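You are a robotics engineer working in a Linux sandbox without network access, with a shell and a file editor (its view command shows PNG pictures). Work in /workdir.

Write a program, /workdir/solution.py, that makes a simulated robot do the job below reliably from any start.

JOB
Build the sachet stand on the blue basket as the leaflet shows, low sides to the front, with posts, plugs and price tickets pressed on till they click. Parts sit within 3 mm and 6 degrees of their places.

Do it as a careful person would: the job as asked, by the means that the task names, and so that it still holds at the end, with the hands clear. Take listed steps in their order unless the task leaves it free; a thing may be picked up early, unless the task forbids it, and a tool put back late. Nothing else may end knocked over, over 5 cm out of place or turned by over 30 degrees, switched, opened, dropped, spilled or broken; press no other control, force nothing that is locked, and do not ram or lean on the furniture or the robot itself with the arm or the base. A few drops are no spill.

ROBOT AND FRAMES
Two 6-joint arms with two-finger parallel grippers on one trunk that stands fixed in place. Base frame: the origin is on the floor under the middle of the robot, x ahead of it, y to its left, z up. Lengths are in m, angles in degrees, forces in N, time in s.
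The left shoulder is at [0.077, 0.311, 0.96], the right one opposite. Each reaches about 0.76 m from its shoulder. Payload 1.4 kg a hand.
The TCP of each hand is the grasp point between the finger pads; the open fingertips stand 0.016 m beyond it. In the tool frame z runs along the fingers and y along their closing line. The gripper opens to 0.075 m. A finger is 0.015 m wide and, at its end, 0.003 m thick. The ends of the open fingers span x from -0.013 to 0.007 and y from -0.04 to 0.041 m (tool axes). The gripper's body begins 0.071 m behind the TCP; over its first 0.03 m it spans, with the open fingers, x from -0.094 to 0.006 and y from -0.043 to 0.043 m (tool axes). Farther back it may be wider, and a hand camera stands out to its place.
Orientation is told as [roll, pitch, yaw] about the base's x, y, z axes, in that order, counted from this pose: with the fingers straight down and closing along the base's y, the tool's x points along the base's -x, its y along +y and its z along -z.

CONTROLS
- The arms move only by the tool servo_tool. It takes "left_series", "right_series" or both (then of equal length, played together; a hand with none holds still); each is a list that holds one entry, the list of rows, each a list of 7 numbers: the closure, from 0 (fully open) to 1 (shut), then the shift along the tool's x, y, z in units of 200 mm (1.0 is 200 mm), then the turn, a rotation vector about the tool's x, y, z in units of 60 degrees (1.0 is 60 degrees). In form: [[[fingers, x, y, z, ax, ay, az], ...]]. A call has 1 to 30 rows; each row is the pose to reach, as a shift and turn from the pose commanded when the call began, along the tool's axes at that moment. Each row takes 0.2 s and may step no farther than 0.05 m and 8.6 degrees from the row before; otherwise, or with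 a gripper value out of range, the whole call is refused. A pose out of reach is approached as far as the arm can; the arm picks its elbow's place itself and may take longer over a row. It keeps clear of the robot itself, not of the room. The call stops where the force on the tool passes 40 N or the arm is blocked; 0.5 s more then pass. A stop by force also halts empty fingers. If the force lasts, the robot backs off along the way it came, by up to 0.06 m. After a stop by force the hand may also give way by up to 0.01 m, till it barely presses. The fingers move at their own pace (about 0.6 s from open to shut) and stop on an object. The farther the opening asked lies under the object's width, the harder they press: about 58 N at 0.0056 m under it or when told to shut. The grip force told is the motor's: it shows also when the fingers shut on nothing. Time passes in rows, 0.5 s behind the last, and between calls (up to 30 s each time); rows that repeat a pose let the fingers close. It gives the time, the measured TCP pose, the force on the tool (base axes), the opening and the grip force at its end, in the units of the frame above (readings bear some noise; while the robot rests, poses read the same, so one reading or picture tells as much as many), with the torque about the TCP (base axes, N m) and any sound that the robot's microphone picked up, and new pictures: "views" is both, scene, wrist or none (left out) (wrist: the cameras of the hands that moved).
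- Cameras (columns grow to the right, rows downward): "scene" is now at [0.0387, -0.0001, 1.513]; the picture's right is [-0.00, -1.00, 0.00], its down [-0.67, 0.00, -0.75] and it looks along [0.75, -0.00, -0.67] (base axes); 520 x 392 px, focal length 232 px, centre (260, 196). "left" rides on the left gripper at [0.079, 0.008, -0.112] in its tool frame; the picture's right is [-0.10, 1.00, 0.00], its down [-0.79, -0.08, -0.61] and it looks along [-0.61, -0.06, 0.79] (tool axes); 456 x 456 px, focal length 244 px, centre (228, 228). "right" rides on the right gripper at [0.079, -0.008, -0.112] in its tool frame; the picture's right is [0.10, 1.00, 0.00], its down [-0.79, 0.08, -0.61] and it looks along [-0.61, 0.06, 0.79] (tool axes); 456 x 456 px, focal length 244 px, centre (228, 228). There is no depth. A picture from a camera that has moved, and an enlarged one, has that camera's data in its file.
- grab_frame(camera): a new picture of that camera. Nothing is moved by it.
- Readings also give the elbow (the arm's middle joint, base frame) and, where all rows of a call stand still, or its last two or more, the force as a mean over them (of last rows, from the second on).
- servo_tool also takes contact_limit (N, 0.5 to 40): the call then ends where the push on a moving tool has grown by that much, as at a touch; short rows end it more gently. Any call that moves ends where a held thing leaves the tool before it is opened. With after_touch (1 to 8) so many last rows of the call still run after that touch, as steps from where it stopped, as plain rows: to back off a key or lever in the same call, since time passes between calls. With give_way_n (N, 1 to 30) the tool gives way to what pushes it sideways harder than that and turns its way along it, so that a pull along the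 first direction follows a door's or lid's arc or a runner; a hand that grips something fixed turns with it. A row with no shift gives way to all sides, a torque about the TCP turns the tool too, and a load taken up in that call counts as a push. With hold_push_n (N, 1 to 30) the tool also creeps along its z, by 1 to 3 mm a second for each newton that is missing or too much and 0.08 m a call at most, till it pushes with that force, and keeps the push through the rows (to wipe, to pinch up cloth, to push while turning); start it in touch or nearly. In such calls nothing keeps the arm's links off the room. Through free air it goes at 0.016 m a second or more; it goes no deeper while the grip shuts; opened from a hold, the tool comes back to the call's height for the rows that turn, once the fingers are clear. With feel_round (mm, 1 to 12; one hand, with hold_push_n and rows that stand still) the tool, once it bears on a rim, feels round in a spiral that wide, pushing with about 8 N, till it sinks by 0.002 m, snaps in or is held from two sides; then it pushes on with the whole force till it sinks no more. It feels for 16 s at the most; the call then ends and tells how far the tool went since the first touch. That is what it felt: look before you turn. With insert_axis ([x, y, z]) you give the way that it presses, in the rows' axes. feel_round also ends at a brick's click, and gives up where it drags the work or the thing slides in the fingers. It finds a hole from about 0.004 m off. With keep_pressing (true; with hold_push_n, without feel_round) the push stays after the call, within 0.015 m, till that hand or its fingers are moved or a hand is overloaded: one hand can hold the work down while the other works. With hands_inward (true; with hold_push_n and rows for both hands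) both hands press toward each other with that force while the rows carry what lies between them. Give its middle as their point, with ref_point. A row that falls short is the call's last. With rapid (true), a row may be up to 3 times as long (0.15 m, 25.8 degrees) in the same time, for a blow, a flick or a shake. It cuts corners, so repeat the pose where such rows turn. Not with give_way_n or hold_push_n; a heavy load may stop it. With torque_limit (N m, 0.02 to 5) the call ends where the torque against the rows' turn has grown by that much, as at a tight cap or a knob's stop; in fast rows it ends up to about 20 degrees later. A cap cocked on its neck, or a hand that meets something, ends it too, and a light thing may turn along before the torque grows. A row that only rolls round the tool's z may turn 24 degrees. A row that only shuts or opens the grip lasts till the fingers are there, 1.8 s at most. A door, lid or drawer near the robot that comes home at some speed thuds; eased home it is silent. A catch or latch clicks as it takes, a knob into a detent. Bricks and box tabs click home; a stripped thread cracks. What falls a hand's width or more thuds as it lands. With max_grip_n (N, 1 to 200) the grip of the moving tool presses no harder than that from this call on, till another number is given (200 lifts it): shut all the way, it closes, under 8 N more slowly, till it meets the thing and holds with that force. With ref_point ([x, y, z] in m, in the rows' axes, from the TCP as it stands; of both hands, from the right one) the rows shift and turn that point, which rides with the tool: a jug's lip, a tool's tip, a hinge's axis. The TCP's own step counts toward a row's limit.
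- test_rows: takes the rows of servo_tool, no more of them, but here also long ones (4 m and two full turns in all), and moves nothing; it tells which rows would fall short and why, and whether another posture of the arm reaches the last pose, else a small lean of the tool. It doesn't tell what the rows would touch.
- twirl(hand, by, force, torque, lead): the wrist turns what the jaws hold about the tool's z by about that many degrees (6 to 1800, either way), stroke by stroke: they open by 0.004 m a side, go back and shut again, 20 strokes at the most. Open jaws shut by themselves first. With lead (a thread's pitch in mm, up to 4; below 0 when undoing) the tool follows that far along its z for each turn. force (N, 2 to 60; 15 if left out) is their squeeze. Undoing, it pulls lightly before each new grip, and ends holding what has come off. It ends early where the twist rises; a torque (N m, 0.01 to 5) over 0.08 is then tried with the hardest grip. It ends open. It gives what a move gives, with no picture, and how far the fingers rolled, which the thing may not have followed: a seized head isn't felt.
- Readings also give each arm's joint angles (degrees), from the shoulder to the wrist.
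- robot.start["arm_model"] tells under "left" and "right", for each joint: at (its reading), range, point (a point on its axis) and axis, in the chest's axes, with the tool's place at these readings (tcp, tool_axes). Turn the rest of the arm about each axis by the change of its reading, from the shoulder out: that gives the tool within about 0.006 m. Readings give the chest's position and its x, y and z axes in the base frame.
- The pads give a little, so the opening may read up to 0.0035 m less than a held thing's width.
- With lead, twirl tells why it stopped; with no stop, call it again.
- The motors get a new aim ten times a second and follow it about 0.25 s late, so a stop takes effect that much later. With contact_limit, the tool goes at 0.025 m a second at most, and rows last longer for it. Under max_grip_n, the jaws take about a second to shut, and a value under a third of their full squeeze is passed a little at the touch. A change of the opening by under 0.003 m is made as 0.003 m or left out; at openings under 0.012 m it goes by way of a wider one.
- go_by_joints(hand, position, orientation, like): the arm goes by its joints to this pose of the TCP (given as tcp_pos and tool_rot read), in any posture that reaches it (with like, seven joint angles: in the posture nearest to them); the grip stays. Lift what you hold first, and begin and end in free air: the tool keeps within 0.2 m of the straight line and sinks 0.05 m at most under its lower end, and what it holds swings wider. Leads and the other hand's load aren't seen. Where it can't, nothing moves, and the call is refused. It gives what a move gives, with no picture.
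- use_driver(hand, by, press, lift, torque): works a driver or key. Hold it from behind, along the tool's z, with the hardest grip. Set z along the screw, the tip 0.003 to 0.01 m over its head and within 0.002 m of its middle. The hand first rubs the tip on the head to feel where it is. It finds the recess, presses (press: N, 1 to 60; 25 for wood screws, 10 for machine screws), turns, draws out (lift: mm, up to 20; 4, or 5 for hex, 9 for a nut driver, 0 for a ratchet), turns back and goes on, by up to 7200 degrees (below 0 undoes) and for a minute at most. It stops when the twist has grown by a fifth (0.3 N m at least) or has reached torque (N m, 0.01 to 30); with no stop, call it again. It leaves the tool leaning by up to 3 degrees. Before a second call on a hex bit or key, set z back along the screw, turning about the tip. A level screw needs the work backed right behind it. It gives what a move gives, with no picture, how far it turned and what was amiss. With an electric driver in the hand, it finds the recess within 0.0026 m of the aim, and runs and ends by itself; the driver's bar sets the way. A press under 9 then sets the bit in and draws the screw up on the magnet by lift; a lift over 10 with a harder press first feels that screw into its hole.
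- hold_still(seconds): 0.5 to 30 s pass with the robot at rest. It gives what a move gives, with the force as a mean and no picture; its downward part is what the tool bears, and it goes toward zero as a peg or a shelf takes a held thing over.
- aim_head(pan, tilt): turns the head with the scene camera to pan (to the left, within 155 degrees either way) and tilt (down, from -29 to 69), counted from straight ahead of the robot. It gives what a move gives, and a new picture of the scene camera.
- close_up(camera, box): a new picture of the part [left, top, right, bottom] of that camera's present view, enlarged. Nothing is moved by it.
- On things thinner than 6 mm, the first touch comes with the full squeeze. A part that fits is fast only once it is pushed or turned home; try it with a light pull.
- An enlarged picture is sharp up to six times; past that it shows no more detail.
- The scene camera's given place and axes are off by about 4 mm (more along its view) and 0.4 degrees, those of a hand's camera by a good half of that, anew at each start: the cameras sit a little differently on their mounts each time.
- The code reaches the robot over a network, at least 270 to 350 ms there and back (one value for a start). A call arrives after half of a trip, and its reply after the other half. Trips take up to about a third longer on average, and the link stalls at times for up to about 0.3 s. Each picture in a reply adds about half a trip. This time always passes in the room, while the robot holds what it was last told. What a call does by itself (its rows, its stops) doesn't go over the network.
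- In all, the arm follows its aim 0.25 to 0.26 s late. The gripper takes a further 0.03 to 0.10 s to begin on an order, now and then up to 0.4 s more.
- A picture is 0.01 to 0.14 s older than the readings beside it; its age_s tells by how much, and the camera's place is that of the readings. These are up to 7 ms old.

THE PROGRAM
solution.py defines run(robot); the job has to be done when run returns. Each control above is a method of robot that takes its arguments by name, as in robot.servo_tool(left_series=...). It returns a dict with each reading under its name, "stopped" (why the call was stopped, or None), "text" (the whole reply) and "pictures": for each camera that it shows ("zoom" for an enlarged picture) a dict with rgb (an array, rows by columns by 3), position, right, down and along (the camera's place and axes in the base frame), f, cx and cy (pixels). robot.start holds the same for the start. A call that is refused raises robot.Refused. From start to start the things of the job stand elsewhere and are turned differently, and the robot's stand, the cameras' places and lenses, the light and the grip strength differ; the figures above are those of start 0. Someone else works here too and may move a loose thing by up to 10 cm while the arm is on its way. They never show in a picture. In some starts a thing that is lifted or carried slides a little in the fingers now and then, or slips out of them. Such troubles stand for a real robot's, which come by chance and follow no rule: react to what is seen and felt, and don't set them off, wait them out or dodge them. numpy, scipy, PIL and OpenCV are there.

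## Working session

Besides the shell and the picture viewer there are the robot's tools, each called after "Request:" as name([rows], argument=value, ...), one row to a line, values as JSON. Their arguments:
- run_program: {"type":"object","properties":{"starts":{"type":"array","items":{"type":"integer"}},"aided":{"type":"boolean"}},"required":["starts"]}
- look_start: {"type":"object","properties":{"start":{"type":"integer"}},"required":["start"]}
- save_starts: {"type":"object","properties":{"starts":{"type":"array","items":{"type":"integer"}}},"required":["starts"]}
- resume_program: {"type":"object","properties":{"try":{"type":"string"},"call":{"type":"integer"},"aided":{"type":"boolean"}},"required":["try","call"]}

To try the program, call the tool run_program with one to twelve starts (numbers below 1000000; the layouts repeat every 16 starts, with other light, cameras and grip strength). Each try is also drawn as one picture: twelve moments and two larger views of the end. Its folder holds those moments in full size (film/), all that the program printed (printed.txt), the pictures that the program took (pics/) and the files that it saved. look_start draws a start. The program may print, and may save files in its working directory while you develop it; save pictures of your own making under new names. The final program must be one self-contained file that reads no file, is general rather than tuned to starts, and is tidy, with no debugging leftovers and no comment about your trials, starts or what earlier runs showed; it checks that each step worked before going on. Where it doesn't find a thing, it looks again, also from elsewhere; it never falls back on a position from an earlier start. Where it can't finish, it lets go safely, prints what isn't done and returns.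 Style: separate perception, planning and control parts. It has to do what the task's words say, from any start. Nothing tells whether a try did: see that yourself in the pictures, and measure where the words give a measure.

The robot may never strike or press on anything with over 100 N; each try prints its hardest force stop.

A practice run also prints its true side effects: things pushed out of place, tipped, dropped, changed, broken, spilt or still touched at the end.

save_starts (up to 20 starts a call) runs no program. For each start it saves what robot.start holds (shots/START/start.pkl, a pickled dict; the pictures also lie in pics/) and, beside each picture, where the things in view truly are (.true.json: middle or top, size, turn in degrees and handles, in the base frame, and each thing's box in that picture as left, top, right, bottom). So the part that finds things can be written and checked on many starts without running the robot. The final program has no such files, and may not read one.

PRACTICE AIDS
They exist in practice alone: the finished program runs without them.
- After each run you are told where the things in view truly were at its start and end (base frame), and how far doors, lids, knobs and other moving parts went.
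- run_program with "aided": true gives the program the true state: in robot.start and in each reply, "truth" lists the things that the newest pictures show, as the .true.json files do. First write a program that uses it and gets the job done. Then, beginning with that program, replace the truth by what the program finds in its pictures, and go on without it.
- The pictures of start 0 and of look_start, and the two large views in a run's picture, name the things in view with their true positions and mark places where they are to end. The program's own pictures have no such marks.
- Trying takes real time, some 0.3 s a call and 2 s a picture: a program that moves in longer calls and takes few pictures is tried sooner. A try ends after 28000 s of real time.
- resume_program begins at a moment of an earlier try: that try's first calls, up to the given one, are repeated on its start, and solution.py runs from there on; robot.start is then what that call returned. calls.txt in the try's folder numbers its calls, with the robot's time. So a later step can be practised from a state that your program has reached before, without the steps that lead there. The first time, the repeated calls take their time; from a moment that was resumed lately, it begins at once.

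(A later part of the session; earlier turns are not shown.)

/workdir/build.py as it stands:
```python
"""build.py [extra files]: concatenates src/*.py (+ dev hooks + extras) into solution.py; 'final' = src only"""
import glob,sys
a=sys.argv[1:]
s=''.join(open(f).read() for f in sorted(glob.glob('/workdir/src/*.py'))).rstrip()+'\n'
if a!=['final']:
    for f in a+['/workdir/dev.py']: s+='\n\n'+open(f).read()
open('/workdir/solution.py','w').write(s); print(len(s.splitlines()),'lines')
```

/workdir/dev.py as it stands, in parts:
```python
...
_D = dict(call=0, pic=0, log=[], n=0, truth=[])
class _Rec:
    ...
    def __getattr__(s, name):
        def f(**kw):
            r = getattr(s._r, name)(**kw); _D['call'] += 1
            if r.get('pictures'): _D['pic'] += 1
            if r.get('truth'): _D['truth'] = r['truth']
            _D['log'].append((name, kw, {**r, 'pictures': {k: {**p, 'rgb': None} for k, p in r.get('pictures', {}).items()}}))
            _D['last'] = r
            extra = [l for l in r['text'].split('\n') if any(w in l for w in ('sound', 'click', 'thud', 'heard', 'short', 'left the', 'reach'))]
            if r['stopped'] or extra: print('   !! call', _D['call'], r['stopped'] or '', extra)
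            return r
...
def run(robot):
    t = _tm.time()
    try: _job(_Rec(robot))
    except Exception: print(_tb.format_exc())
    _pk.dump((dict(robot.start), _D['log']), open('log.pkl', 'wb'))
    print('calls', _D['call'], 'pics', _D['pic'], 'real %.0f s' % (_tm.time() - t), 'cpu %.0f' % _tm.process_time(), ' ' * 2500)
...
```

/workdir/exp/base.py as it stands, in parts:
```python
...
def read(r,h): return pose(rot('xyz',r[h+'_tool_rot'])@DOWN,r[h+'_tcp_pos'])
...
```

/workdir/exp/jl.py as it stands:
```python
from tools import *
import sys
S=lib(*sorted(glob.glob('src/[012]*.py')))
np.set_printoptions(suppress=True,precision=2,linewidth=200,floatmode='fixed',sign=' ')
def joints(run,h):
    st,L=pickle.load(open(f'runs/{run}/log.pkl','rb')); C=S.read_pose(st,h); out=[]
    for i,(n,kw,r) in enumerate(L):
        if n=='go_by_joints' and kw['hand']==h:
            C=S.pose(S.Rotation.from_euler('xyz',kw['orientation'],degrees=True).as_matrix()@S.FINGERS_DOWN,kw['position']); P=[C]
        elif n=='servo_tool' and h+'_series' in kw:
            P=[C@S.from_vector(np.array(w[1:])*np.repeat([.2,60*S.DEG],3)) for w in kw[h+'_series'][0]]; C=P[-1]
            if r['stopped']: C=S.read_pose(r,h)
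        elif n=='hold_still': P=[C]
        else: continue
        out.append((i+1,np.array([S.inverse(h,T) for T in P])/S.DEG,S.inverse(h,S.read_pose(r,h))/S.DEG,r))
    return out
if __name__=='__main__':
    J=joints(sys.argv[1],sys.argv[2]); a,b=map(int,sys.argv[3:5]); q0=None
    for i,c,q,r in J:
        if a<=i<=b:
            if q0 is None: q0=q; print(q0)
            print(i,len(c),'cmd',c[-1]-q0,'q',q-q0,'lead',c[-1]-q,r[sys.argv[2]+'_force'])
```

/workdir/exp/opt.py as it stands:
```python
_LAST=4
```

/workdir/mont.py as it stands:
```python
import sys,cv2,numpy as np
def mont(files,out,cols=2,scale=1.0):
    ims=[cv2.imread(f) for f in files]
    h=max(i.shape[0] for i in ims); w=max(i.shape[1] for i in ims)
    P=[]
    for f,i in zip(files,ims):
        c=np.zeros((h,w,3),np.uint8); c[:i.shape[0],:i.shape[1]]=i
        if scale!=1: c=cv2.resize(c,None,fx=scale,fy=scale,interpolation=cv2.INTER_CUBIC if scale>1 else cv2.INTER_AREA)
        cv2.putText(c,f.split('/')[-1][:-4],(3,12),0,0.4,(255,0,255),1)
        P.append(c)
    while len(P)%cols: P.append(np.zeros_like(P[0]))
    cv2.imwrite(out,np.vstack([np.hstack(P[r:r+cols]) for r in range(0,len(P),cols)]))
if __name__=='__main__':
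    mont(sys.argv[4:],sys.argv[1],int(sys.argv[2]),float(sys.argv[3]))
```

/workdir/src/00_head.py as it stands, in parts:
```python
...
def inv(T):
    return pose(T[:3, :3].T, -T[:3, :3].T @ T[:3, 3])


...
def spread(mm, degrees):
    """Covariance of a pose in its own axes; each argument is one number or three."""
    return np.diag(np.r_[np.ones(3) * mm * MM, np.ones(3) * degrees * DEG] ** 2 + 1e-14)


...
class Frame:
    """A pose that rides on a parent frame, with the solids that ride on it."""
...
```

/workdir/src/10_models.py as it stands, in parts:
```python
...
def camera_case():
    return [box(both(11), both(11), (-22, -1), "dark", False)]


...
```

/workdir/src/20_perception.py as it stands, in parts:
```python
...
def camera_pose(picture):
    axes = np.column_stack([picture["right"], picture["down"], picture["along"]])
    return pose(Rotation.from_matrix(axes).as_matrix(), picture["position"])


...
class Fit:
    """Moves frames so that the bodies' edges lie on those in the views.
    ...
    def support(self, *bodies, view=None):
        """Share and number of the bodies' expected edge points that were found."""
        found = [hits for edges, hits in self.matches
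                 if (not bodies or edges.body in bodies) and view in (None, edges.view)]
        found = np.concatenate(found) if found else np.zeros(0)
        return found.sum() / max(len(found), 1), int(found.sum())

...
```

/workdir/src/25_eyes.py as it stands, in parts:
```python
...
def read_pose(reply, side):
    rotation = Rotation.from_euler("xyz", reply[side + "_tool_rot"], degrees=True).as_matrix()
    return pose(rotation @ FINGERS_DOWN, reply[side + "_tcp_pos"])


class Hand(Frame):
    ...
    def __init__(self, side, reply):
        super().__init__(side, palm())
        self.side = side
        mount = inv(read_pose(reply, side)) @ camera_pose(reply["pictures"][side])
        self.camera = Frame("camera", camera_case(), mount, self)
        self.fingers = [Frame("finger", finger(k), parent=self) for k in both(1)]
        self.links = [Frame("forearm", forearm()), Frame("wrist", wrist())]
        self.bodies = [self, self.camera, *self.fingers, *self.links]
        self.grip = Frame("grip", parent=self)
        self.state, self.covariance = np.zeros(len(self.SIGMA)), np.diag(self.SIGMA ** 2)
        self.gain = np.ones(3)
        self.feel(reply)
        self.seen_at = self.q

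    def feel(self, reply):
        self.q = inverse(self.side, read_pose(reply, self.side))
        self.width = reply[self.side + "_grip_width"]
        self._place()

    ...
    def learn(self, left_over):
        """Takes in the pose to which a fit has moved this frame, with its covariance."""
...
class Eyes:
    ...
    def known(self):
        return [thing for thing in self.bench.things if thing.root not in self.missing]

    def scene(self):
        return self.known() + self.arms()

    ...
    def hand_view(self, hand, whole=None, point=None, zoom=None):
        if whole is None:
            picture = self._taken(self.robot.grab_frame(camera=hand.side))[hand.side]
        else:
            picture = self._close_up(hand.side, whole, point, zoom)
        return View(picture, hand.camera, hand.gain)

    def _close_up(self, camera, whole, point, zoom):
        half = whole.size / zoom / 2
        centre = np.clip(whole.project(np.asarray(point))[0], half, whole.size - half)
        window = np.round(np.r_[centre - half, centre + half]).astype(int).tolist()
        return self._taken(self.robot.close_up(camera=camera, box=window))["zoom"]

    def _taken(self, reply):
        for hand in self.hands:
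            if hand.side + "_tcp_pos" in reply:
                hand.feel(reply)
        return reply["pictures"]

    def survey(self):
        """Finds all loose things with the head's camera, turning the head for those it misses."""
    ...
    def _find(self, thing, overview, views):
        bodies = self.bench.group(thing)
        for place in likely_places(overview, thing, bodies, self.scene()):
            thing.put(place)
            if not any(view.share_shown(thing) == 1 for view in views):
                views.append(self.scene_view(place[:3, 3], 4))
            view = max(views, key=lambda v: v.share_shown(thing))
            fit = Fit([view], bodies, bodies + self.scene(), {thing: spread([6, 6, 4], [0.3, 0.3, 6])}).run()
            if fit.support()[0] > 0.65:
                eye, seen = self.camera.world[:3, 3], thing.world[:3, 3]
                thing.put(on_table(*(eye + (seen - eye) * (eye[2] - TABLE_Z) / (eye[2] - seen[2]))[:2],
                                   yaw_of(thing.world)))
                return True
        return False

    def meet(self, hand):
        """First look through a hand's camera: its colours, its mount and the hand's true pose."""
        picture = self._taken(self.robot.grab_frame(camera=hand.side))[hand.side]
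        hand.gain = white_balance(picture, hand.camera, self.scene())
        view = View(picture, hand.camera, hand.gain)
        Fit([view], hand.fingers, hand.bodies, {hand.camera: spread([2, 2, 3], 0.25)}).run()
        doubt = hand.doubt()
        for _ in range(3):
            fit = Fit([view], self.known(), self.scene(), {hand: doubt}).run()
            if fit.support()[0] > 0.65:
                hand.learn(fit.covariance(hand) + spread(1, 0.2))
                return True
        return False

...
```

Request:
run_program(starts=[11], aided=true)

```text
start 11: the program ran to its end; ended at 65 s after 19 calls; force stops 0; side effects: none; picture: runs/010_start11/film.png
truly, at the start (base frame, m): blue basket middle [0.609, -0.071, 0.762], turned -87.0 degrees; basket divider middle [0.476, -0.232, 0.774], turned -104.0 degrees; red basket middle [0.736, 0.209, 0.762], turned -104.0 degrees; basket divider middle [0.466, -0.27, 0.774], turned -104.0 degrees; green basket middle [0.678, -0.356, 0.762], turned -104.0 degrees; basket divider middle [0.457, -0.309, 0.774], turned -104.0 degrees; header sign middle [0.736, -0.07, 0.781], turned -91.0 degrees; blue price ticket middle [0.474, -0.104, 0.769], turned -83.0 degrees; blue post middle [0.488, 0.234, 0.788], turned -102.0 degrees; blue post middle [0.48, 0.195, 0.788], turned -102.0 degrees; blue post middle [0.472, 0.156, 0.788], turned -102.0 degrees; blue post middle [0.464, 0.117, 0.788], turned -102.0 degrees; red price ticket middle [0.459, 0.011, 0.769], turned -83.0 degrees; red post middle [0.531, 0.225, 0.788], turned -102.0 degrees; red post middle [0.523, 0.186, 0.788], turned -102.0 degrees; red post middle [0.515, 0.147, 0.788], turned -102.0 degrees
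truly, at the end (base frame, m): blue basket middle [0.609, -0.071, 0.762], turned -87.0 degrees; basket divider middle [0.476, -0.232, 0.774], turned -104.0 degrees; red basket middle [0.736, 0.209, 0.762], turned -104.0 degrees; basket divider middle [0.466, -0.27, 0.774], turned -104.0 degrees; green basket middle [0.678, -0.356, 0.762], turned -104.0 degrees; basket divider middle [0.457, -0.309, 0.774], turned -104.0 degrees; header sign middle [0.736, -0.07, 0.781], turned -91.0 degrees; blue price ticket middle [0.474, -0.104, 0.769], turned -83.0 degrees; blue post middle [0.488, 0.234, 0.788], turned -102.0 degrees; blue post middle [0.48, 0.195, 0.788], turned -102.0 degrees; blue post middle [0.472, 0.156, 0.788], turned -102.0 degrees; blue post middle [0.464, 0.117, 0.788], turned -102.0 degrees; red price ticket middle [0.459, 0.011, 0.769], turned -83.0 degrees; red post middle [0.531, 0.225, 0.788], turned -102.0 degrees; red post middle [0.523, 0.186, 0.788], turned -102.0 degrees; red post middle [0.515, 0.147, 0.788], turned -102.0 degrees
```

```bash
cd /workdir && sed -n '10,$p' runs/010_start11/printed.txt | cut -c1-250 | sed -E 's/\| (red ba|green |header|post r|divide|plug r) [^|]*//g; s/ +/ /g'
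```

```text
 route 2 room 2.67
 fit010 c14 p8 0.1s 0.52/31 | camera [ 0.8 -2.3 1.9][0.1 0.1 0.1]
 fit011 c14 p8 0.5s 0.86/528 | left [-7.6 9.5 -0.3][ 0.9 -1.5 -0.3]
 route 2 room 2.67
 route 2 room 2.67
 fit012 c19 p9 0.1s 0.60/36 | camera [ 0.5 0.3 -1.6][-0. 0. 0.1]
 fit013 c19 p9 0.5s 0.90/622 | right [-10.3 1.3 0.6][-0.3 1.7 -2. ]
Traceback (most recent call last):
 File "solution.py", line 1418, in run
 try: _job(_Rec(robot))
 ~~~~^^^^^^^^^^^^^
 File "solution.py", line 1369, in run
 builder.build()
 ~~~~~~~~~~~~~^^
 File "solution.py", line 1280, in build
 self.mount(min(parts, key=lambda part: part.world[1, 3]), self.bench.baskets[bearer], shift_mm(*at))
 ~~~~~~~~~~^^^^^^^^^^^^^^^^^^^^^^^^^^^^^^^^^^^^^^^^^^^^^^^^^^^^^^^^^^^^^^^^^^^^^^^^^^^^^^^^^^^^^^^^^^
 File "solution.py", line 1425, in _mount
 print('=== step', s.done, part.name, 'call', _D['call'], 'time', _D['last']['time'])
 ~~~~~~~~~~^^^^^^^^
KeyError: 'time'

calls 19 pics 9 real 68 s cpu 27 
```

```bash
cd /workdir && cat runs/010_start11/pics/014_left.json; ./py mont.py pics/m.png 2 1 runs/010_start11/fit010.jpg runs/007_start0/fit014.jpg
```

```text
cat: runs/010_start11/pics/014_left.json: No such file or directory
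```

View /workdir/pics/m.png

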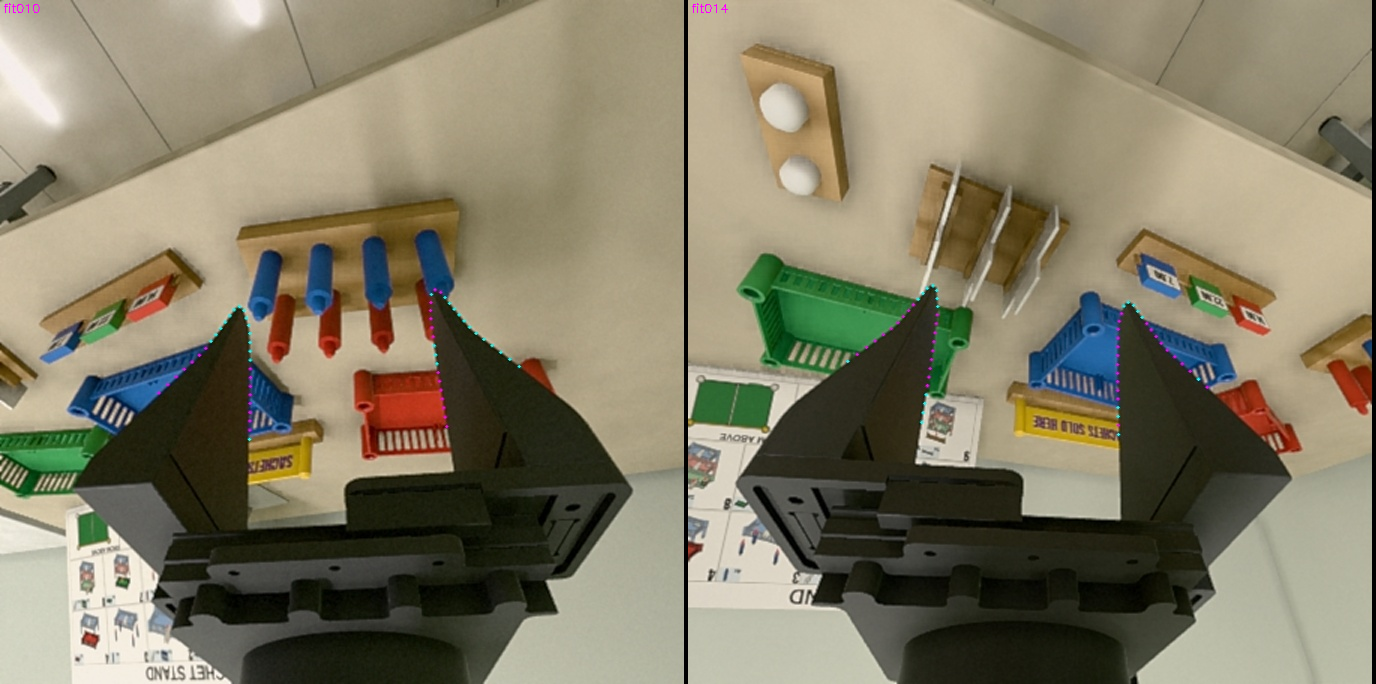

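```bash
cd /workdir && cat runs/010_start11/pics/01*_left.json; python3 - <<'E'
s=open('/workdir/src/25_eyes.py').read()
s=s.replace('''        Fit([view], hand.fingers, hand.bodies, {hand.camera: spread([2, 2, 3], 0.25)}).run()
''','')
s=s.replace('''            if fit.support()[0] > 0.65:
                hand.learn(''','''            if fit.support()[0] > 0.65:
                loose = {hand: doubt, hand.camera: spread([2, 2, 3], 0.25)}
                fit = Fit([view], self.known() + hand.fingers, self.scene(), loose).run(False).run(False)
                hand.learn(''')
s=s.replace('''        mount = inv(read_pose(reply, side)) @ camera_pose(reply["pictures"][side])
        self.camera = Frame("camera", camera_case(), mount, self)''','''        self.mount = inv(read_pose(reply, side)) @ camera_pose(reply["pictures"][side])
        self.camera = Frame("camera", camera_case(), self.mount, self)''')
s=s.replace('''    def _taken(self, reply):
        for hand in self.hands:
            if hand.side + "_tcp_pos" in reply:
                hand.feel(reply)
        return reply["pictures"]

''','')
s=s.replace('self._taken(self.robot.grab_frame(camera=hand.side))[hand.side]','self.robot.grab_frame(camera=hand.side)["pictures"][hand.side]')
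s=s.replace('self._taken(self.robot.close_up(camera=camera, box=window))["zoom"]','self.robot.close_up(camera=camera, box=window)["pictures"]["zoom"]')
open('/workdir/src/25_eyes.py','w').write(s)
s=open('/workdir/dev.py').read()
s=s.replace("            _D['last'] = r\n","            if 'time' in r: _D['last'] = r\n")
open('/workdir/dev.py','w').write(s)
E
cat > show.sh <<'E'
#!/bin/bash
# show.sh run from to : printed.txt between steps, compact
awk -v a="$2" -v b="$3" '/^=== step/{s=$3} s!=""&&s>=a&&s<=b' runs/$1/printed.txt | sed -E 's/\| (red ba|green |header|post r|divide|plug r) [^|]*//g; s/ +/ /g; s/\[ /[/g; s/ \]/]/g; s/ c[0-9]+ p[0-9]+ [0-9.]+s//' | cut -c1-220
E
chmod +x show.sh; ./py build.py exp/opt.py
```

```text
{"position": [0.3297, 0.2226, 1.0087], "right": [0.346, 0.9381, 0.0111], "down": [0.6546, -0.2499, 0.7135], "along": [0.672, -0.2396, -0.7006], "f": 244.1, "cx": 228.0, "cy": 228.0, "age_s": 0.025}1428 lines
```

Request:
run_program(starts=[11], aided=true)

```text
start 11: the program ran to its end; ended at 499 s after 205 calls; force stops 1, the hardest at 40 N; side effects: none; picture: runs/011_start11/film.png
truly, at the start (base frame, m): blue basket middle [0.609, -0.071, 0.762], turned -87.0 degrees; basket divider middle [0.476, -0.232, 0.774], turned -104.0 degrees; red basket middle [0.736, 0.209, 0.762], turned -104.0 degrees; basket divider middle [0.466, -0.27, 0.774], turned -104.0 degrees; green basket middle [0.678, -0.356, 0.762], turned -104.0 degrees; basket divider middle [0.457, -0.309, 0.774], turned -104.0 degrees; header sign middle [0.736, -0.07, 0.781], turned -91.0 degrees; blue price ticket middle [0.474, -0.104, 0.769], turned -83.0 degrees; blue post middle [0.488, 0.234, 0.788], turned -102.0 degrees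; blue post middle [0.48, 0.195, 0.788], turned -102.0 degrees; blue post middle [0.472, 0.156, 0.788], turned -102.0 degrees; blue post middle [0.464, 0.117, 0.788], turned -102.0 degrees; red price ticket middle [0.459, 0.011, 0.769], turned -83.0 degrees; red post middle [0.531, 0.225, 0.788], turned -102.0 degrees; red post middle [0.523, 0.186, 0.788], turned -102.0 degrees; red post middle [0.515, 0.147, 0.788], turned -102.0 degrees
truly, at the end (base frame, m): blue basket middle [0.618, -0.065, 0.762], turned -82.0 degrees; basket divider middle [0.476, -0.232, 0.774], turned -104.0 degrees; red basket middle [0.736, 0.209, 0.762], turned -104.0 degrees; basket divider middle [0.466, -0.27, 0.774], turned -104.0 degrees; green basket middle [0.678, -0.356, 0.762], turned -104.0 degrees; basket divider middle [0.618, -0.065, 0.77], turned -82.0 degrees; header sign middle [0.736, -0.07, 0.781], turned -91.0 degrees; blue price ticket middle [0.553, -0.029, 0.773], turned -82.0 degrees; blue post middle [0.486, 0.232, 0.788], turned -102.0 degrees; blue post middle [0.478, 0.192, 0.788], turned -102.0 degrees; blue post middle [0.572, -0.167, 0.813], turned -138.0 degrees; blue post middle [0.691, -0.151, 0.812], turned -131.0 degrees; red price ticket middle [0.459, 0.01, 0.769], turned -83.0 degrees; red post middle [0.529, 0.223, 0.788], turned -101.0 degrees; red post middle [0.521, 0.184, 0.788], turned -101.0 degrees; red post middle [0.513, 0.145, 0.788], turned -101.0 degrees
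```

```bash
cd /workdir && ./show.sh 011_start11 0 2
```

```text
=== step 0 blue ticket call 19 time 62.4
right tilt 24.0
 route 2 room 2.67
 fit016 0.84/552 | right [-2.2 -4.2 -0.1][0.6 0.3 -0.2] | blue b 0.97/115 0.1 | ticket 0.80/186 0.4 
 settle True 4 [0.17 -1.56 0.43] [-0.02 0.33 0.16]
 fit017 0.82/467 | right [-0.1 0.1 -0.1][-0. -0.1 0.] | blue b 1.00/68 0.1 | ticket 0.78/205 0.1 
 settle True 4 [-0.32 0.57 -0.52] [-0.03 -0.23 -0.12]
 width 0.037
 fit018 0.81/436 | right [0.1 -0.1 0.][-0. 0. 0.] | blue b 0.98/60 0.1 | ticket 0.77/165 0.2 | grip [-0.1 0. -0.2][0. -0.2 -0.] 0.58/22
 fit019 0.80/1406 | right [0.4 -0.2 1.7][0. 0.1 -0.] | blue b 0.87/379 0.2 | ticket 0.79/503 0.4 | grip [-0.6 -0. 0.][-0.1 1.3 -0.1] 0.67/88
 route 2 room 2.09
 fit020 0.86/395 | right [-0.6 0.5 -0.2][0. 0.1 -0.1] | blue b 0.85/178 0.2 | ticket 0.97/35 0.2 | grip [-0.2 0.1 0.2][-0. 0.4 -0.1] 0.62/20
 8 [-2.36 -0.64 19.87] [-0.26 0.59 0.04] [1.9 0.8 1.2] 0.037 43
 fit021 0.83/1186 | right [0.2 -0.4 0.2][0. 0.1 -0.] | blue b 0.82/529 0.2 | ticket 0.82/314 0.2 | grip [-0.1 -0. 0.3][0.1 -0.4 0.2] 0.63/54
 seen [-2.13 -1.3 19.37] [-0.28 0.28 -0.11] [1.9 0.8 1.2] 0.037 46
 settle True 1 [0.16 -0.01 -0.28] [0.3 0.28 -0.02]
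 settled [-0.02 -0.21 20.69] [-0.28 0.28 -0.11] [-6.4 -4.6 0.1] 0.037 47
 in [0.17 0.06 13.61] [-0.28 0.28 -0.11] [0.1 0. 1.3] 0.037 48
 home [1.16 0.5 4.79] [-0.12 -0.04 -0.12] [0.7 0.5 3.3] 0.037 49
 fit022 0.83/369 | right [-0.6 0.1 -0.6][-0. -0.1 0.] | blue b 0.83/148 0.9 | ticket 0.81/125 0.2 | grip [-0. 0. 0.][-0. -0. 0.] 0.07/1
 seen [0.48 0.47 5.61] [-0.09 -0.12 0.1] [0.7 0.5 3.3] 0.037 50
 press 4 [0.51 -0.38 4.4] [-0. -0.13 0.04] [-2.2 -1.6 4.8] 0.037 51
 !! call 52 ['heard: snap']
 press 8 [0.04 -0. 2.04] [-0.07 0.17 0.09] [1.9 0.4 9.7] 0.037 52
 press 12 [-0.74 -0.06 0.64] [-0.06 0.28 0.19] [-1. -0.5 14.8] 0.037 53
 press 16 [-1.85 0.34 -0.54] [-0.14 0.48 0.24] [1.2 0.5 19.3] 0.037 54
 press 20 [-4.55 -1.1 -3.67] [-0.37 1.09 0.21] [0.4 -0.6 22.1] 0.037 55
 press 24 [-6.09 -0.99 -5.95] [-0.45 1.3 0.26] [-1.8 -1.4 26.] 0.037 56
 press 28 [-8.21 -2.15 -11.67] [-0.69 1.81 0.33] [0.4 0. 28.4] 0.037 57
 relaxed [0.48 0.07 4.22] [-0.08 -0.02 0.1] [-5.9 -4.4 2.1] 0.037 58
 open [0.46 -0.14 3.32] [-0.09 -0.03 -0.] [-0.4 -0.7 1.8] 0.051 59
 fit023 0.80/1001 | right [0.8 -0.3 1.5][0.1 0.1 -0.] | blue b 0.72/424 0.2 | ticket 0.83/316 0.2
 fit024 0.76/458 | right [0.2 -0.2 -0.2][-0.1 0. -0.1] | blue b 0.76/458 0.1 | blue t 0.72/58 3.4
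 RESULT [0.09 -0.07 3.38] [0.08 0.47 0.51] [0.2 -1.6 -1.7] 0.051 63
=== step 1 white divider call 64 time 153.0
right tilt 36.0
 route 2 room 2.67
 fit025 0.88/575 | right [-1.7 3.4 -1.7][-0.5 -0.5 0.] | blue b 0.96/49 0.2 
 settle True 1 [-0.64 -0.72 -1.21] [-0.16 0.08 0.]
 fit026 0.82/582 | right [-0.4 -1. 0.4][0.1 0. 0.2] | blue b 0.72/28 0.2 
 settle True 2 [-0.76 0.33 -1.08] [0.12 0.12 0.23]
 width 0.0021
 fit027 0.79/540 | right [0.8 -0.4 0.4][0. 0.1 0.] | blue b 0.72/26 0.2 | grip [-0.8 0.1 -0.6][0.2 -0.7 -0.2] 0.60/26
 fit028 0.83/1149 | right [-0.1 0.4 -0.6][-0.1 -0. -0.1] | blue b 0.97/74 0.2 | grip [-0.2 0. -0.2][0.1 1. -0.] 0.79/99
 route 2 room 1.20
 fit029 0.82/444 | right [-0.3 -0.8 -0.1][0.1 -0. -0.1] | blue b 0.80/191 0.2 | grip [0.3 -0.1 0.2][0.1 -0.7 0.1] 0.68/48
 8 [-0.27 1.18 34.55] [0.16 -0.07 0.1] [0.6 -0.6 1.3] 0.0021 84
 fit030 0.85/953 | right [0.2 -0.2 -0.][0.1 -0. 0.] | blue b 0.84/463 0.1 | ticket 0.73/37 0.2 | grip [0.1 -0. -0.1][-0.1 -0.1 0.] 0.74/89
 seen [-0.42 0.92 34.51] [0.19 -0.19 0.11] [0.6 -0.6 1.3] 0.0021 86
 settle True 6 [-0.24 0.32 0.32] [-0.06 -0.18 0.1]
 settled [-0.07 0.42 29.34] [0.11 -0.18 -0.04] [-7.1 -4.2 0.] 0.0021 92
 in [-0.19 -0.45 19.51] [-0.22 -0.26 0.02] [-0.1 0.4 2.2] 0.0021 93
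 home [-0.17 -0.31 -0.31] [-0.14 -0.38 0.08] [0.5 0.3 1.6] 0.0021 94
 relaxed [1.32 0.03 1.36] [-0. -0.69 0.01] [-0.2 -0.3 -0.7] 0.0021 95
 open [0.82 -0.41 1.67] [-0.07 -0.49 -0.06] [-0.5 -1.7 0.3] 0.0201 96
 fit031 0.85/1066 | right [1.5 0.8 1.1][-0.1 0.1 -0.1] | blue b 0.83/572 0.4 | ticket 0.76/124 0.2 
 fit032 0.84/573 | right [-0. 0.1 0.][0. 0. -0.] | blue b 0.84/573 0.0 | white 0.81/106 0.3
 RESULT [0.3 0.13 0.1] [0.06 -0.04 -0.04] [-1.2 -0.3 -2.2] 0.0201 99
=== step 2 blue post call 100 time 234.5
right tilt 44.0
 route 2 room 2.67
 fit033 0.95/431 | right [1.3 -0.7 -0.7][0.4 0.1 -0.2] | blue b 0.92/23 0.3 
 settle True 4 [-0.87 0.98 0.65] [-0.16 -0.31 0.07]
 fit034 0.88/322 | right [-1.1 2.4 -0.3][-0.3 -0.1 -0.1] | blue b 0.91/10 0.3 | ticket 0.84/27 0.3
 settle True 1 [0.58 -0.35 0.77] [0.03 -0.27 0.13]
 width 0.0168
 fit035 0.85/278 | right [-0.1 0.4 0.][-0. -0. -0.1] | blue b 1.00/12 0.2 | ticket 0.79/34 0.2 | grip [0.4 -0. 0.5][-0.1 0. 0.1] 0.55/16
 fit036 0.93/1313 | right [0.8 0.6 1.3][-0.1 0.1 -0.] | blue b 0.94/17 0.5 | ticket 0.50/8 0.3 | grip [-0.4 -0. -0.3][0.2 0.5 -0.1] 0.71/91
 route 4 room 1.88
 fit037 0.85/395 | right [-2.4 0.2 -1.7][-0.1 -0.3 0.5] | blue b 0.88/148 0.3 | grip [-0.2 0.1 0.4][0. 0.2 -0.1] 0.49/28
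 8 [0.29 0.92 21.73] [0.09 -0.06 -0.01] [0.6 -0.1 1.3] 0.0168 121
 fit038 0.83/1119 | right [0.3 -1.6 0.2][0.2 0. 0.1] | blue b 0.86/473 0.6 | grip [0.5 -0.1 -1.1][0.1 -0.6 -0.] 0.62/109
 seen [0.3 -0.94 21.88] [0.08 -0.71 -0.38] [0.6 -0.1 1.3] 0.0168 124
 settle False 7 [0.02 1.74 0.13] [-0.09 -0.11 -0.07]
 settled [0.22 1.77 16.14] [0.03 -0.11 0.11] [-0.2 -1. -2.1] 0.0168 131
 in [-0.43 1.85 7.31] [0.01 0.09 0.11] [-1.7 -1. 1.6] 0.0168 132
 home [0.15 1.74 1.73] [0.03 -0.12 0.11] [-0.9 0. 2.] 0.0168 133
 fit039 0.75/361 | right [-0.1 -0.9 -0.1][0.1 0. 0.] | blue b 0.72/126 0.6 | grip [0. -0.1 0.][0. 0. -0.] 0.30/14
 seen [0.05 -0. 1.89] [-0.13 -0.08 -0.07] [-0.9 0. 2.] 0.0168 134
 press 4 [-0.46 -0.09 -0.18] [-0.22 0.11 -0.14] [1.8 -0.7 6.3] 0.0168 135
 press 8 [-1.39 -0.1 -2.16] [-0.17 0.31 -0.07] [-2.5 -0.1 9.8] 0.0168 136
 !! call 137 ['heard: snap']
 press 12 [-3.12 -0.39 -5.5] [-0.34 0.59 0.09] [-1.6 -0.3 14.5] 0.0168 137
 press 16 [-4.86 -0.48 -8.65] [-0.38 0.99 0.09] [-0.2 -0.4 18.7] 0.0168 138
 press 20 [-7.04 -1.4 -11.99] [-0.5 1.38 0.02] [-1.8 -1.6 23.5] 0.0168 139
 press 24 [-9.69 -1.11 -19.57] [-0.58 2.07 0.02] [1. -0.4 26.4] 0.0168 140
 !! call 141 stopped in row 7 (right hand): the arm was blocked; the commanded pose is now the measured one []
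 press 28 [2.06 -0.81 -1.13] [-0.11 -1.5 -0.11] [-13.7 -2.3 5.4] 0.0168 141
{'stopped': 'stopped in row 7 (right hand): the arm was blocked; the commanded pose is now the measured one', 'time': 321.4, 'chest position': [-0.0003, 0.0, 0.96], 'chest axes': [[1.0, -0.0001, 0.0003], [0.0001, 1.0, 0.
 relaxed [2.71 0.15 -0.04] [-0.08 -1.09 -0.04] [-7.7 -2.4 1.2] 0.0168 142
 !! call 143 ["right hand out of reach, approached as far as the arm can: row 1 (row 1: the arm can't take that pose from this posture; short by 0.0 m and 3.0 degrees)"]
 open [3.9 -0.52 1.24] [-0.12 -1.39 -0.11] [0.1 0.3 0.1] 0.0318 143
 fit040 0.81/1124 | right [1.4 -0.5 1.][0. 0.1 0.] | blue b 0.77/629 2.0 
 fit041 0.77/632 | right [0. 0.1 -0.2][0.1 -0. -0.] | blue b 0.77/632 0.0 | blue p 0.68/120 0.3
 RESULT [0.12 -0.18 0.28] [-0.22 -0.5 0.] [-0.2 -0.8 -2.9] 0.0318 147
```

```bash
cd /workdir && ./show.sh 011_start11 3 3 | tail -22 | cut -c1-150; ./py -c "
import pickle
s,L=pickle.load(open('runs/011_start11/log.pkl','rb')); r=L[51][2]; print({k:v for k,v in r.items() if k not in L[50][2]})"; ./py mont.py pics/m.png 1 0.8 runs/011_start11/fit021.jpg runs/011_start11/fit038.jpg
```

```text
 8 [0.07 -0.06 9.06] [0.25 -1.52 0.16] [-3.6 -1.2 1.7] 0.0168 179
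 fit047 0.79/1198 | right [-1.5 0.5 -0.3][-0.2 -0.1 -0.] | blue b 0.78/586 0.4 | ticket 0.72/109 0.1 | grip [0.8 0. 1.2][0.2 -0.1 -0.2] 0.56/22
 seen [1.93 0.54 8.87] [0.12 -1.74 0.43] [-3.6 -1.2 1.7] 0.0168 182
 settle False 7 [-3.65 -1.67 -13.7] [-0.05 -1.16 0.02]
 settled [-2.87 -1.28 2.51] [0.26 -1.13 0.02] [-1.1 0.3 -2.5] 0.0168 189
 in [9.32 1.32 -0.7] [0.96 -5.39 0.05] [-2.2 -0.5 8.4] 0.0168 190
 home [13.69 1.7 1.38] [1.24 -7.27 0.03] [0.2 0.1 3.1] 0.0168 191
 fit048 0.79/388 | right [0.8 -1.4 -0.5][0.3 0. 0.1] | blue b 0.70/129 4.8 | ticket 0.82/23 0.6 | grip [-0. -0. -0.][0. -0. -0.]
 seen [4.46 0.43 1.01] [0.96 -7.3 -2.72] [0.2 0.1 3.1] 0.0168 192
 press 4 [6.52 2.51 -1.56] [1.27 -9.19 -2.57] [-2.3 -0.9 12.7] 0.0168 193
 press 8 [6.26 1.98 -3.24] [1.34 -9.19 -2.6] [-4.5 -0.8 17.3] 0.0168 194
 press 12 [5.05 2.5 -6.04] [1.33 -8.99 -2.5] [-6.7 -2. 23.3] 0.0168 195
 press 16 [2.29 2.22 -12.79] [1.2 -8.2 -2.48] [-8. -2.5 26.3] 0.0168 196
 press 20 [-0.26 1.95 -17.18] [0.99 -7.42 -2.52] [-9.3 -3.7 33.8] 0.0168 197
 !! call 198 stopped in row 4 (right hand): the force on the tool passed its limit at 40 N (the readings are from after the stop); the commanded pose 
 press 24 [12.9 2.74 0.73] [1.49 -11.08 -2.67] [-5.2 -2.6 7.2] 0.0168 198
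{'stopped': 'stopped in row 4 (right hand): the force on the tool passed its limit at 40 N (the readings are from after the stop); the commanded pose 
 relaxed [12.82 2.97 1.1] [1.44 -10.58 -2.68] [-2.7 1. 3.5] 0.0168 199
 open [6.8 1.9 -6.02] [1.19 -9.1 -2.64] [-2.6 -1. 2.] 0.0318 200
 fit049 0.78/1100 | right [0.5 -0.9 0.6][0.1 0.1 0.1] | blue b 0.76/602 3.9 | ticket 0.72/89 0.6 
 fit050 0.76/609 | right [-0. -0.2 0.2][-0.1 0. -0.] | blue b 0.76/609 0.0 | blue p 0.58/43 1.4
 RESULT [-0.3 -0.42 1.29] [-0.05 -0.72 -0.] [-0.1 -0.3 -2.1] 0.0318 204
{'heard': 'snap'}
```

View /workdir/pics/m.png

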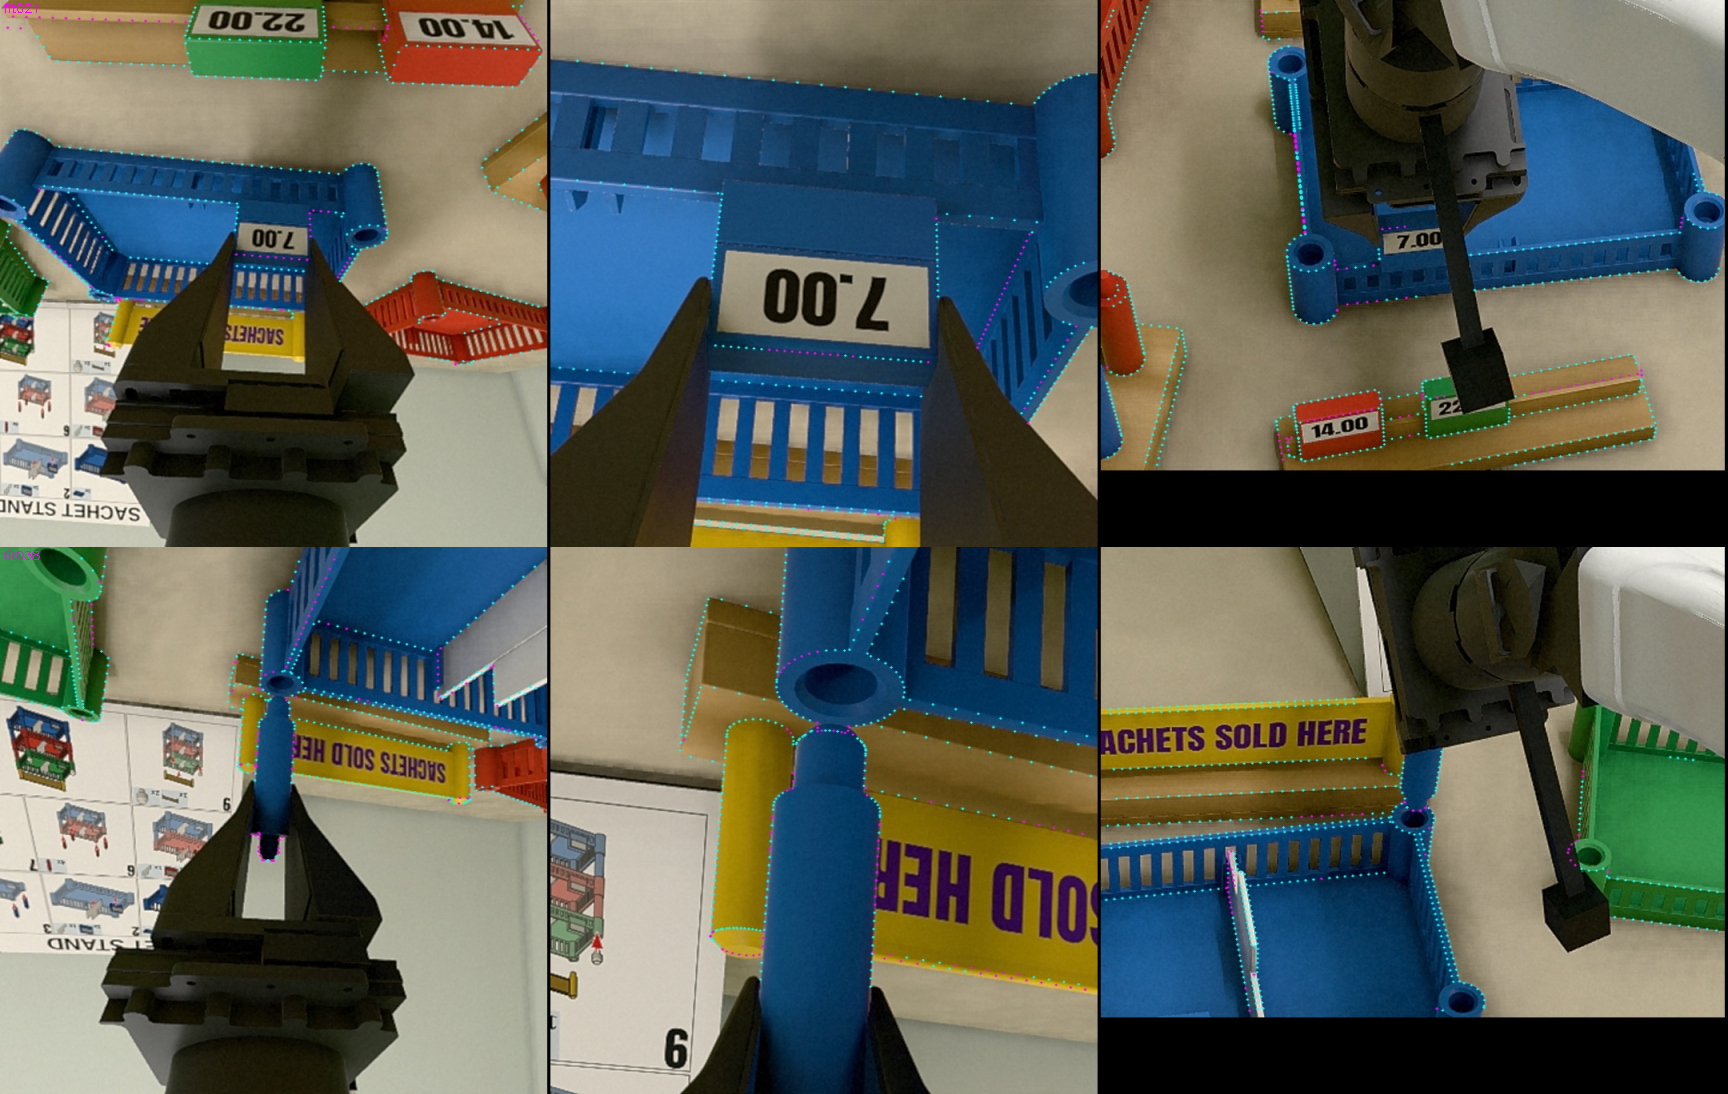

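```bash
cd /workdir && ./py exp/jl.py 011_start11 right 121 133 | cut -c1-140; ./py exp/jl.py 011_start11 right 84 93 | cut -c1-140; ls runs/011_start11/pics | grep png | tr '\n' ' '; ./py mont.py pics/m.png 3 1.3 runs/011_start11/pics/038_zoom.png runs/011_start11/pics/061_zoom.png runs/011_start11/pics/116_zoom.png
```

```text
[12.37 54.92 62.40 15.61 -0.51  2.23]
121 9 cmd [ 0.05  0.97  0.42 -0.58  0.18 -0.66] q [ 0.00  0.00  0.00  0.00  0.00  0.00] lead [ 0.05  0.97  0.42 -0.58  0.18 -0.66] [0.6, -0.
125 7 cmd [ 0.30  1.96 -1.32  0.64 -0.21 -0.71] q [ 0.20  0.76 -0.18  0.04  0.08 -0.25] lead [ 0.10  1.21 -1.14  0.60 -0.29 -0.46] [-5.1, -1
126 5 cmd [-0.17  2.26 -2.03  1.12 -0.51 -0.80] q [-0.03  1.22 -0.94  0.14 -0.07 -0.41] lead [-0.14  1.04 -1.09  0.98 -0.44 -0.38] [-7.6, -0
127 9 cmd [ 0.39 -0.22 -0.79  1.13 -0.49 -0.34] q [ 0.23  1.21 -1.37  1.28 -0.12 -0.42] lead [ 0.16 -1.43  0.58 -0.15 -0.36  0.08] [6.4, 1.1
128 9 cmd [-0.23  2.17 -2.13  0.84 -0.71 -0.18] q [-0.09  1.19 -0.90  0.82 -0.24 -0.43] lead [-0.14  0.98 -1.23  0.02 -0.47  0.25] [-4.9, -0
129 5 cmd [ 0.37  2.31 -2.69  1.40 -0.09  0.10] q [ 0.24  1.56 -2.11  1.16 -0.01 -0.16] lead [ 0.13  0.75 -0.58  0.24 -0.07  0.26] [-7.2, -0
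130 10 cmd [-0.20 -0.17 -0.69  0.10 -0.40 -0.36] q [-0.08  1.20 -1.07  0.58 -0.10 -0.23] lead [-0.12 -1.37  0.38 -0.48 -0.30 -0.13] [8.1, 1.
131 5 cmd [ 0.35 -0.22 -1.59  0.92 -0.35  0.05] q [ 0.19  1.17 -1.20  0.64 -0.25 -0.19] lead [ 0.17 -1.38 -0.39  0.29 -0.10  0.24] [-0.2, -1
132 12 cmd [ 0.35  2.65 -0.19 -1.12 -0.35  0.05] q [ 0.21  1.86 -0.56 -0.51 -0.24 -0.17] lead [ 0.15  0.79  0.36 -0.61 -0.10  0.22] [-1.7, -
133 5 cmd [ 0.35  3.33  0.42 -2.31 -0.35  0.05] q [ 0.19  2.24  0.15 -1.80 -0.25 -0.19] lead [ 0.17  1.09  0.27 -0.52 -0.10  0.24] [-0.9, 0.
[ 25.26  56.57  60.32  27.24  12.27  21.05]
84 8 cmd [ 0.28  1.17  0.03 -0.28 -0.39 -0.06] q [ 0.00  0.00  0.00  0.00  0.00  0.00] lead [ 0.28  1.17  0.03 -0.28 -0.39 -0.06] [0.6, -0.6
87 6 cmd [-0.37  1.64  0.60 -1.25 -0.36 -0.25] q [-0.25  0.83  0.18 -0.57 -0.01 -0.08] lead [-0.12  0.81  0.42 -0.68 -0.35 -0.17] [-1.1, -0.
88 7 cmd [ 0.21  1.74 -1.13  0.31  0.23  0.30] q [-0.00  0.93 -0.63  0.16  0.02 -0.04] lead [ 0.22  0.82 -0.49  0.15  0.22  0.34] [-6.2, -3.
89 6 cmd [-0.37  0.77 -0.50 -0.28  0.16 -0.09] q [-0.28  0.93 -0.68 -0.11  0.05 -0.11] lead [-0.09 -0.16  0.18 -0.17  0.11  0.01] [-1.0, 0.1
90 7 cmd [ 0.23 -0.62  0.25 -0.92  0.52  0.52] q [-0.01  0.33  0.65 -0.97  0.08  0.23] lead [ 0.24 -0.95 -0.40  0.05  0.44  0.29] [6.7, 3.5,
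91 8 cmd [-0.38  1.31 -0.14 -0.63  0.19 -0.24] q [-0.30  0.44  0.63 -0.73  0.04  0.17] lead [-0.08  0.87 -0.76  0.10  0.15 -0.41] [-5.5, -1.
92 6 cmd [ 0.22  1.75 -1.29  0.24  0.56 -0.24] q [-0.02  0.47  0.30 -0.72  0.14  0.08] lead [ 0.24  1.27 -1.59  0.97  0.42 -0.31] [-7.1, -4.
93 9 cmd [ 0.22  2.36  1.25 -2.49  0.56 -0.24] q [ 0.02  1.16  1.33 -2.43  0.40 -0.14] lead [ 0.20  1.20 -0.08 -0.06  0.16 -0.10] [-0.1, 0.4
000_left.png 000_right.png 000_scene.png 006_scene.png 007_zoom.png 008_zoom.png 009_zoom.png 010_zoom.png 012_zoom.png 014_zoom.png 019_left.png 026_right.png 030_right.png 038_right.png 046_right.png 051_right.png 052_zoom.png 053_zoom.png 056_right.png 058_right.png 059_zoom.png 060_zoom.png 065_right.png 079_right.png 080_zoom.png 081_zoom.png 088_right.png 092_right.png 097_right.png 101_right.png 103_zoom.png 107_right.png 109_right.png 110_zoom.png 124_right.png 125_zoom.png 130_right.png 137_right.png 140_right.png 145_right.png 146_zoom.png 147_zoom.png 150_right.png 152_right.png 153_zoom.png 154_zoom.png 165_right.png 178_right.png 179_zoom.png 180_zoom.png 184_right.png 195_right.png 205_right.png 210_right.png 211_zoom.png 212_zoom.png 215_right.png 218_right.png 219_zoom.png 220_zoom.png 231_right.png 242_right.png 243_zoom.png 244_zoom.png [ WARN:0@0.013] global loadsave.cpp:275 findDecoder imread_('runs/011_start11/pics/038_zoom.png'): can't open/read file: check file path/integrity
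[ WARN:0@0.013] global loadsave.cpp:275 findDecoder imread_('runs/011_start11/pics/061_zoom.png'): can't open/read file: check file path/integrity
[ WARN:0@0.013] global loadsave.cpp:275 findDecoder imread_('runs/011_start11/pics/116_zoom.png'): can't open/read file: check file path/integrity
Traceback (most recent call last):
  File "/workdir/mont.py", line 14, in <module>
    mont(sys.argv[4:],sys.argv[1],int(sys.argv[2]),float(sys.argv[3]))
    ~~~~^^^^^^^^^^^^^^^^^^^^^^^^^^^^^^^^^^^^^^^^^^^^^^^^^^^^^^^^^^^^^^
  File "/workdir/mont.py", line 4, in mont
    h=max(i.shape[0] for i in ims); w=max(i.shape[1] for i in ims)
  File "/workdir/mont.py", line 4, in <genexpr>
    h=max(i.shape[0] for i in ims); w=max(i.shape[1] for i in ims)
          ^^^^^^^
AttributeError: 'NoneType' object has no attribute 'shape'
```

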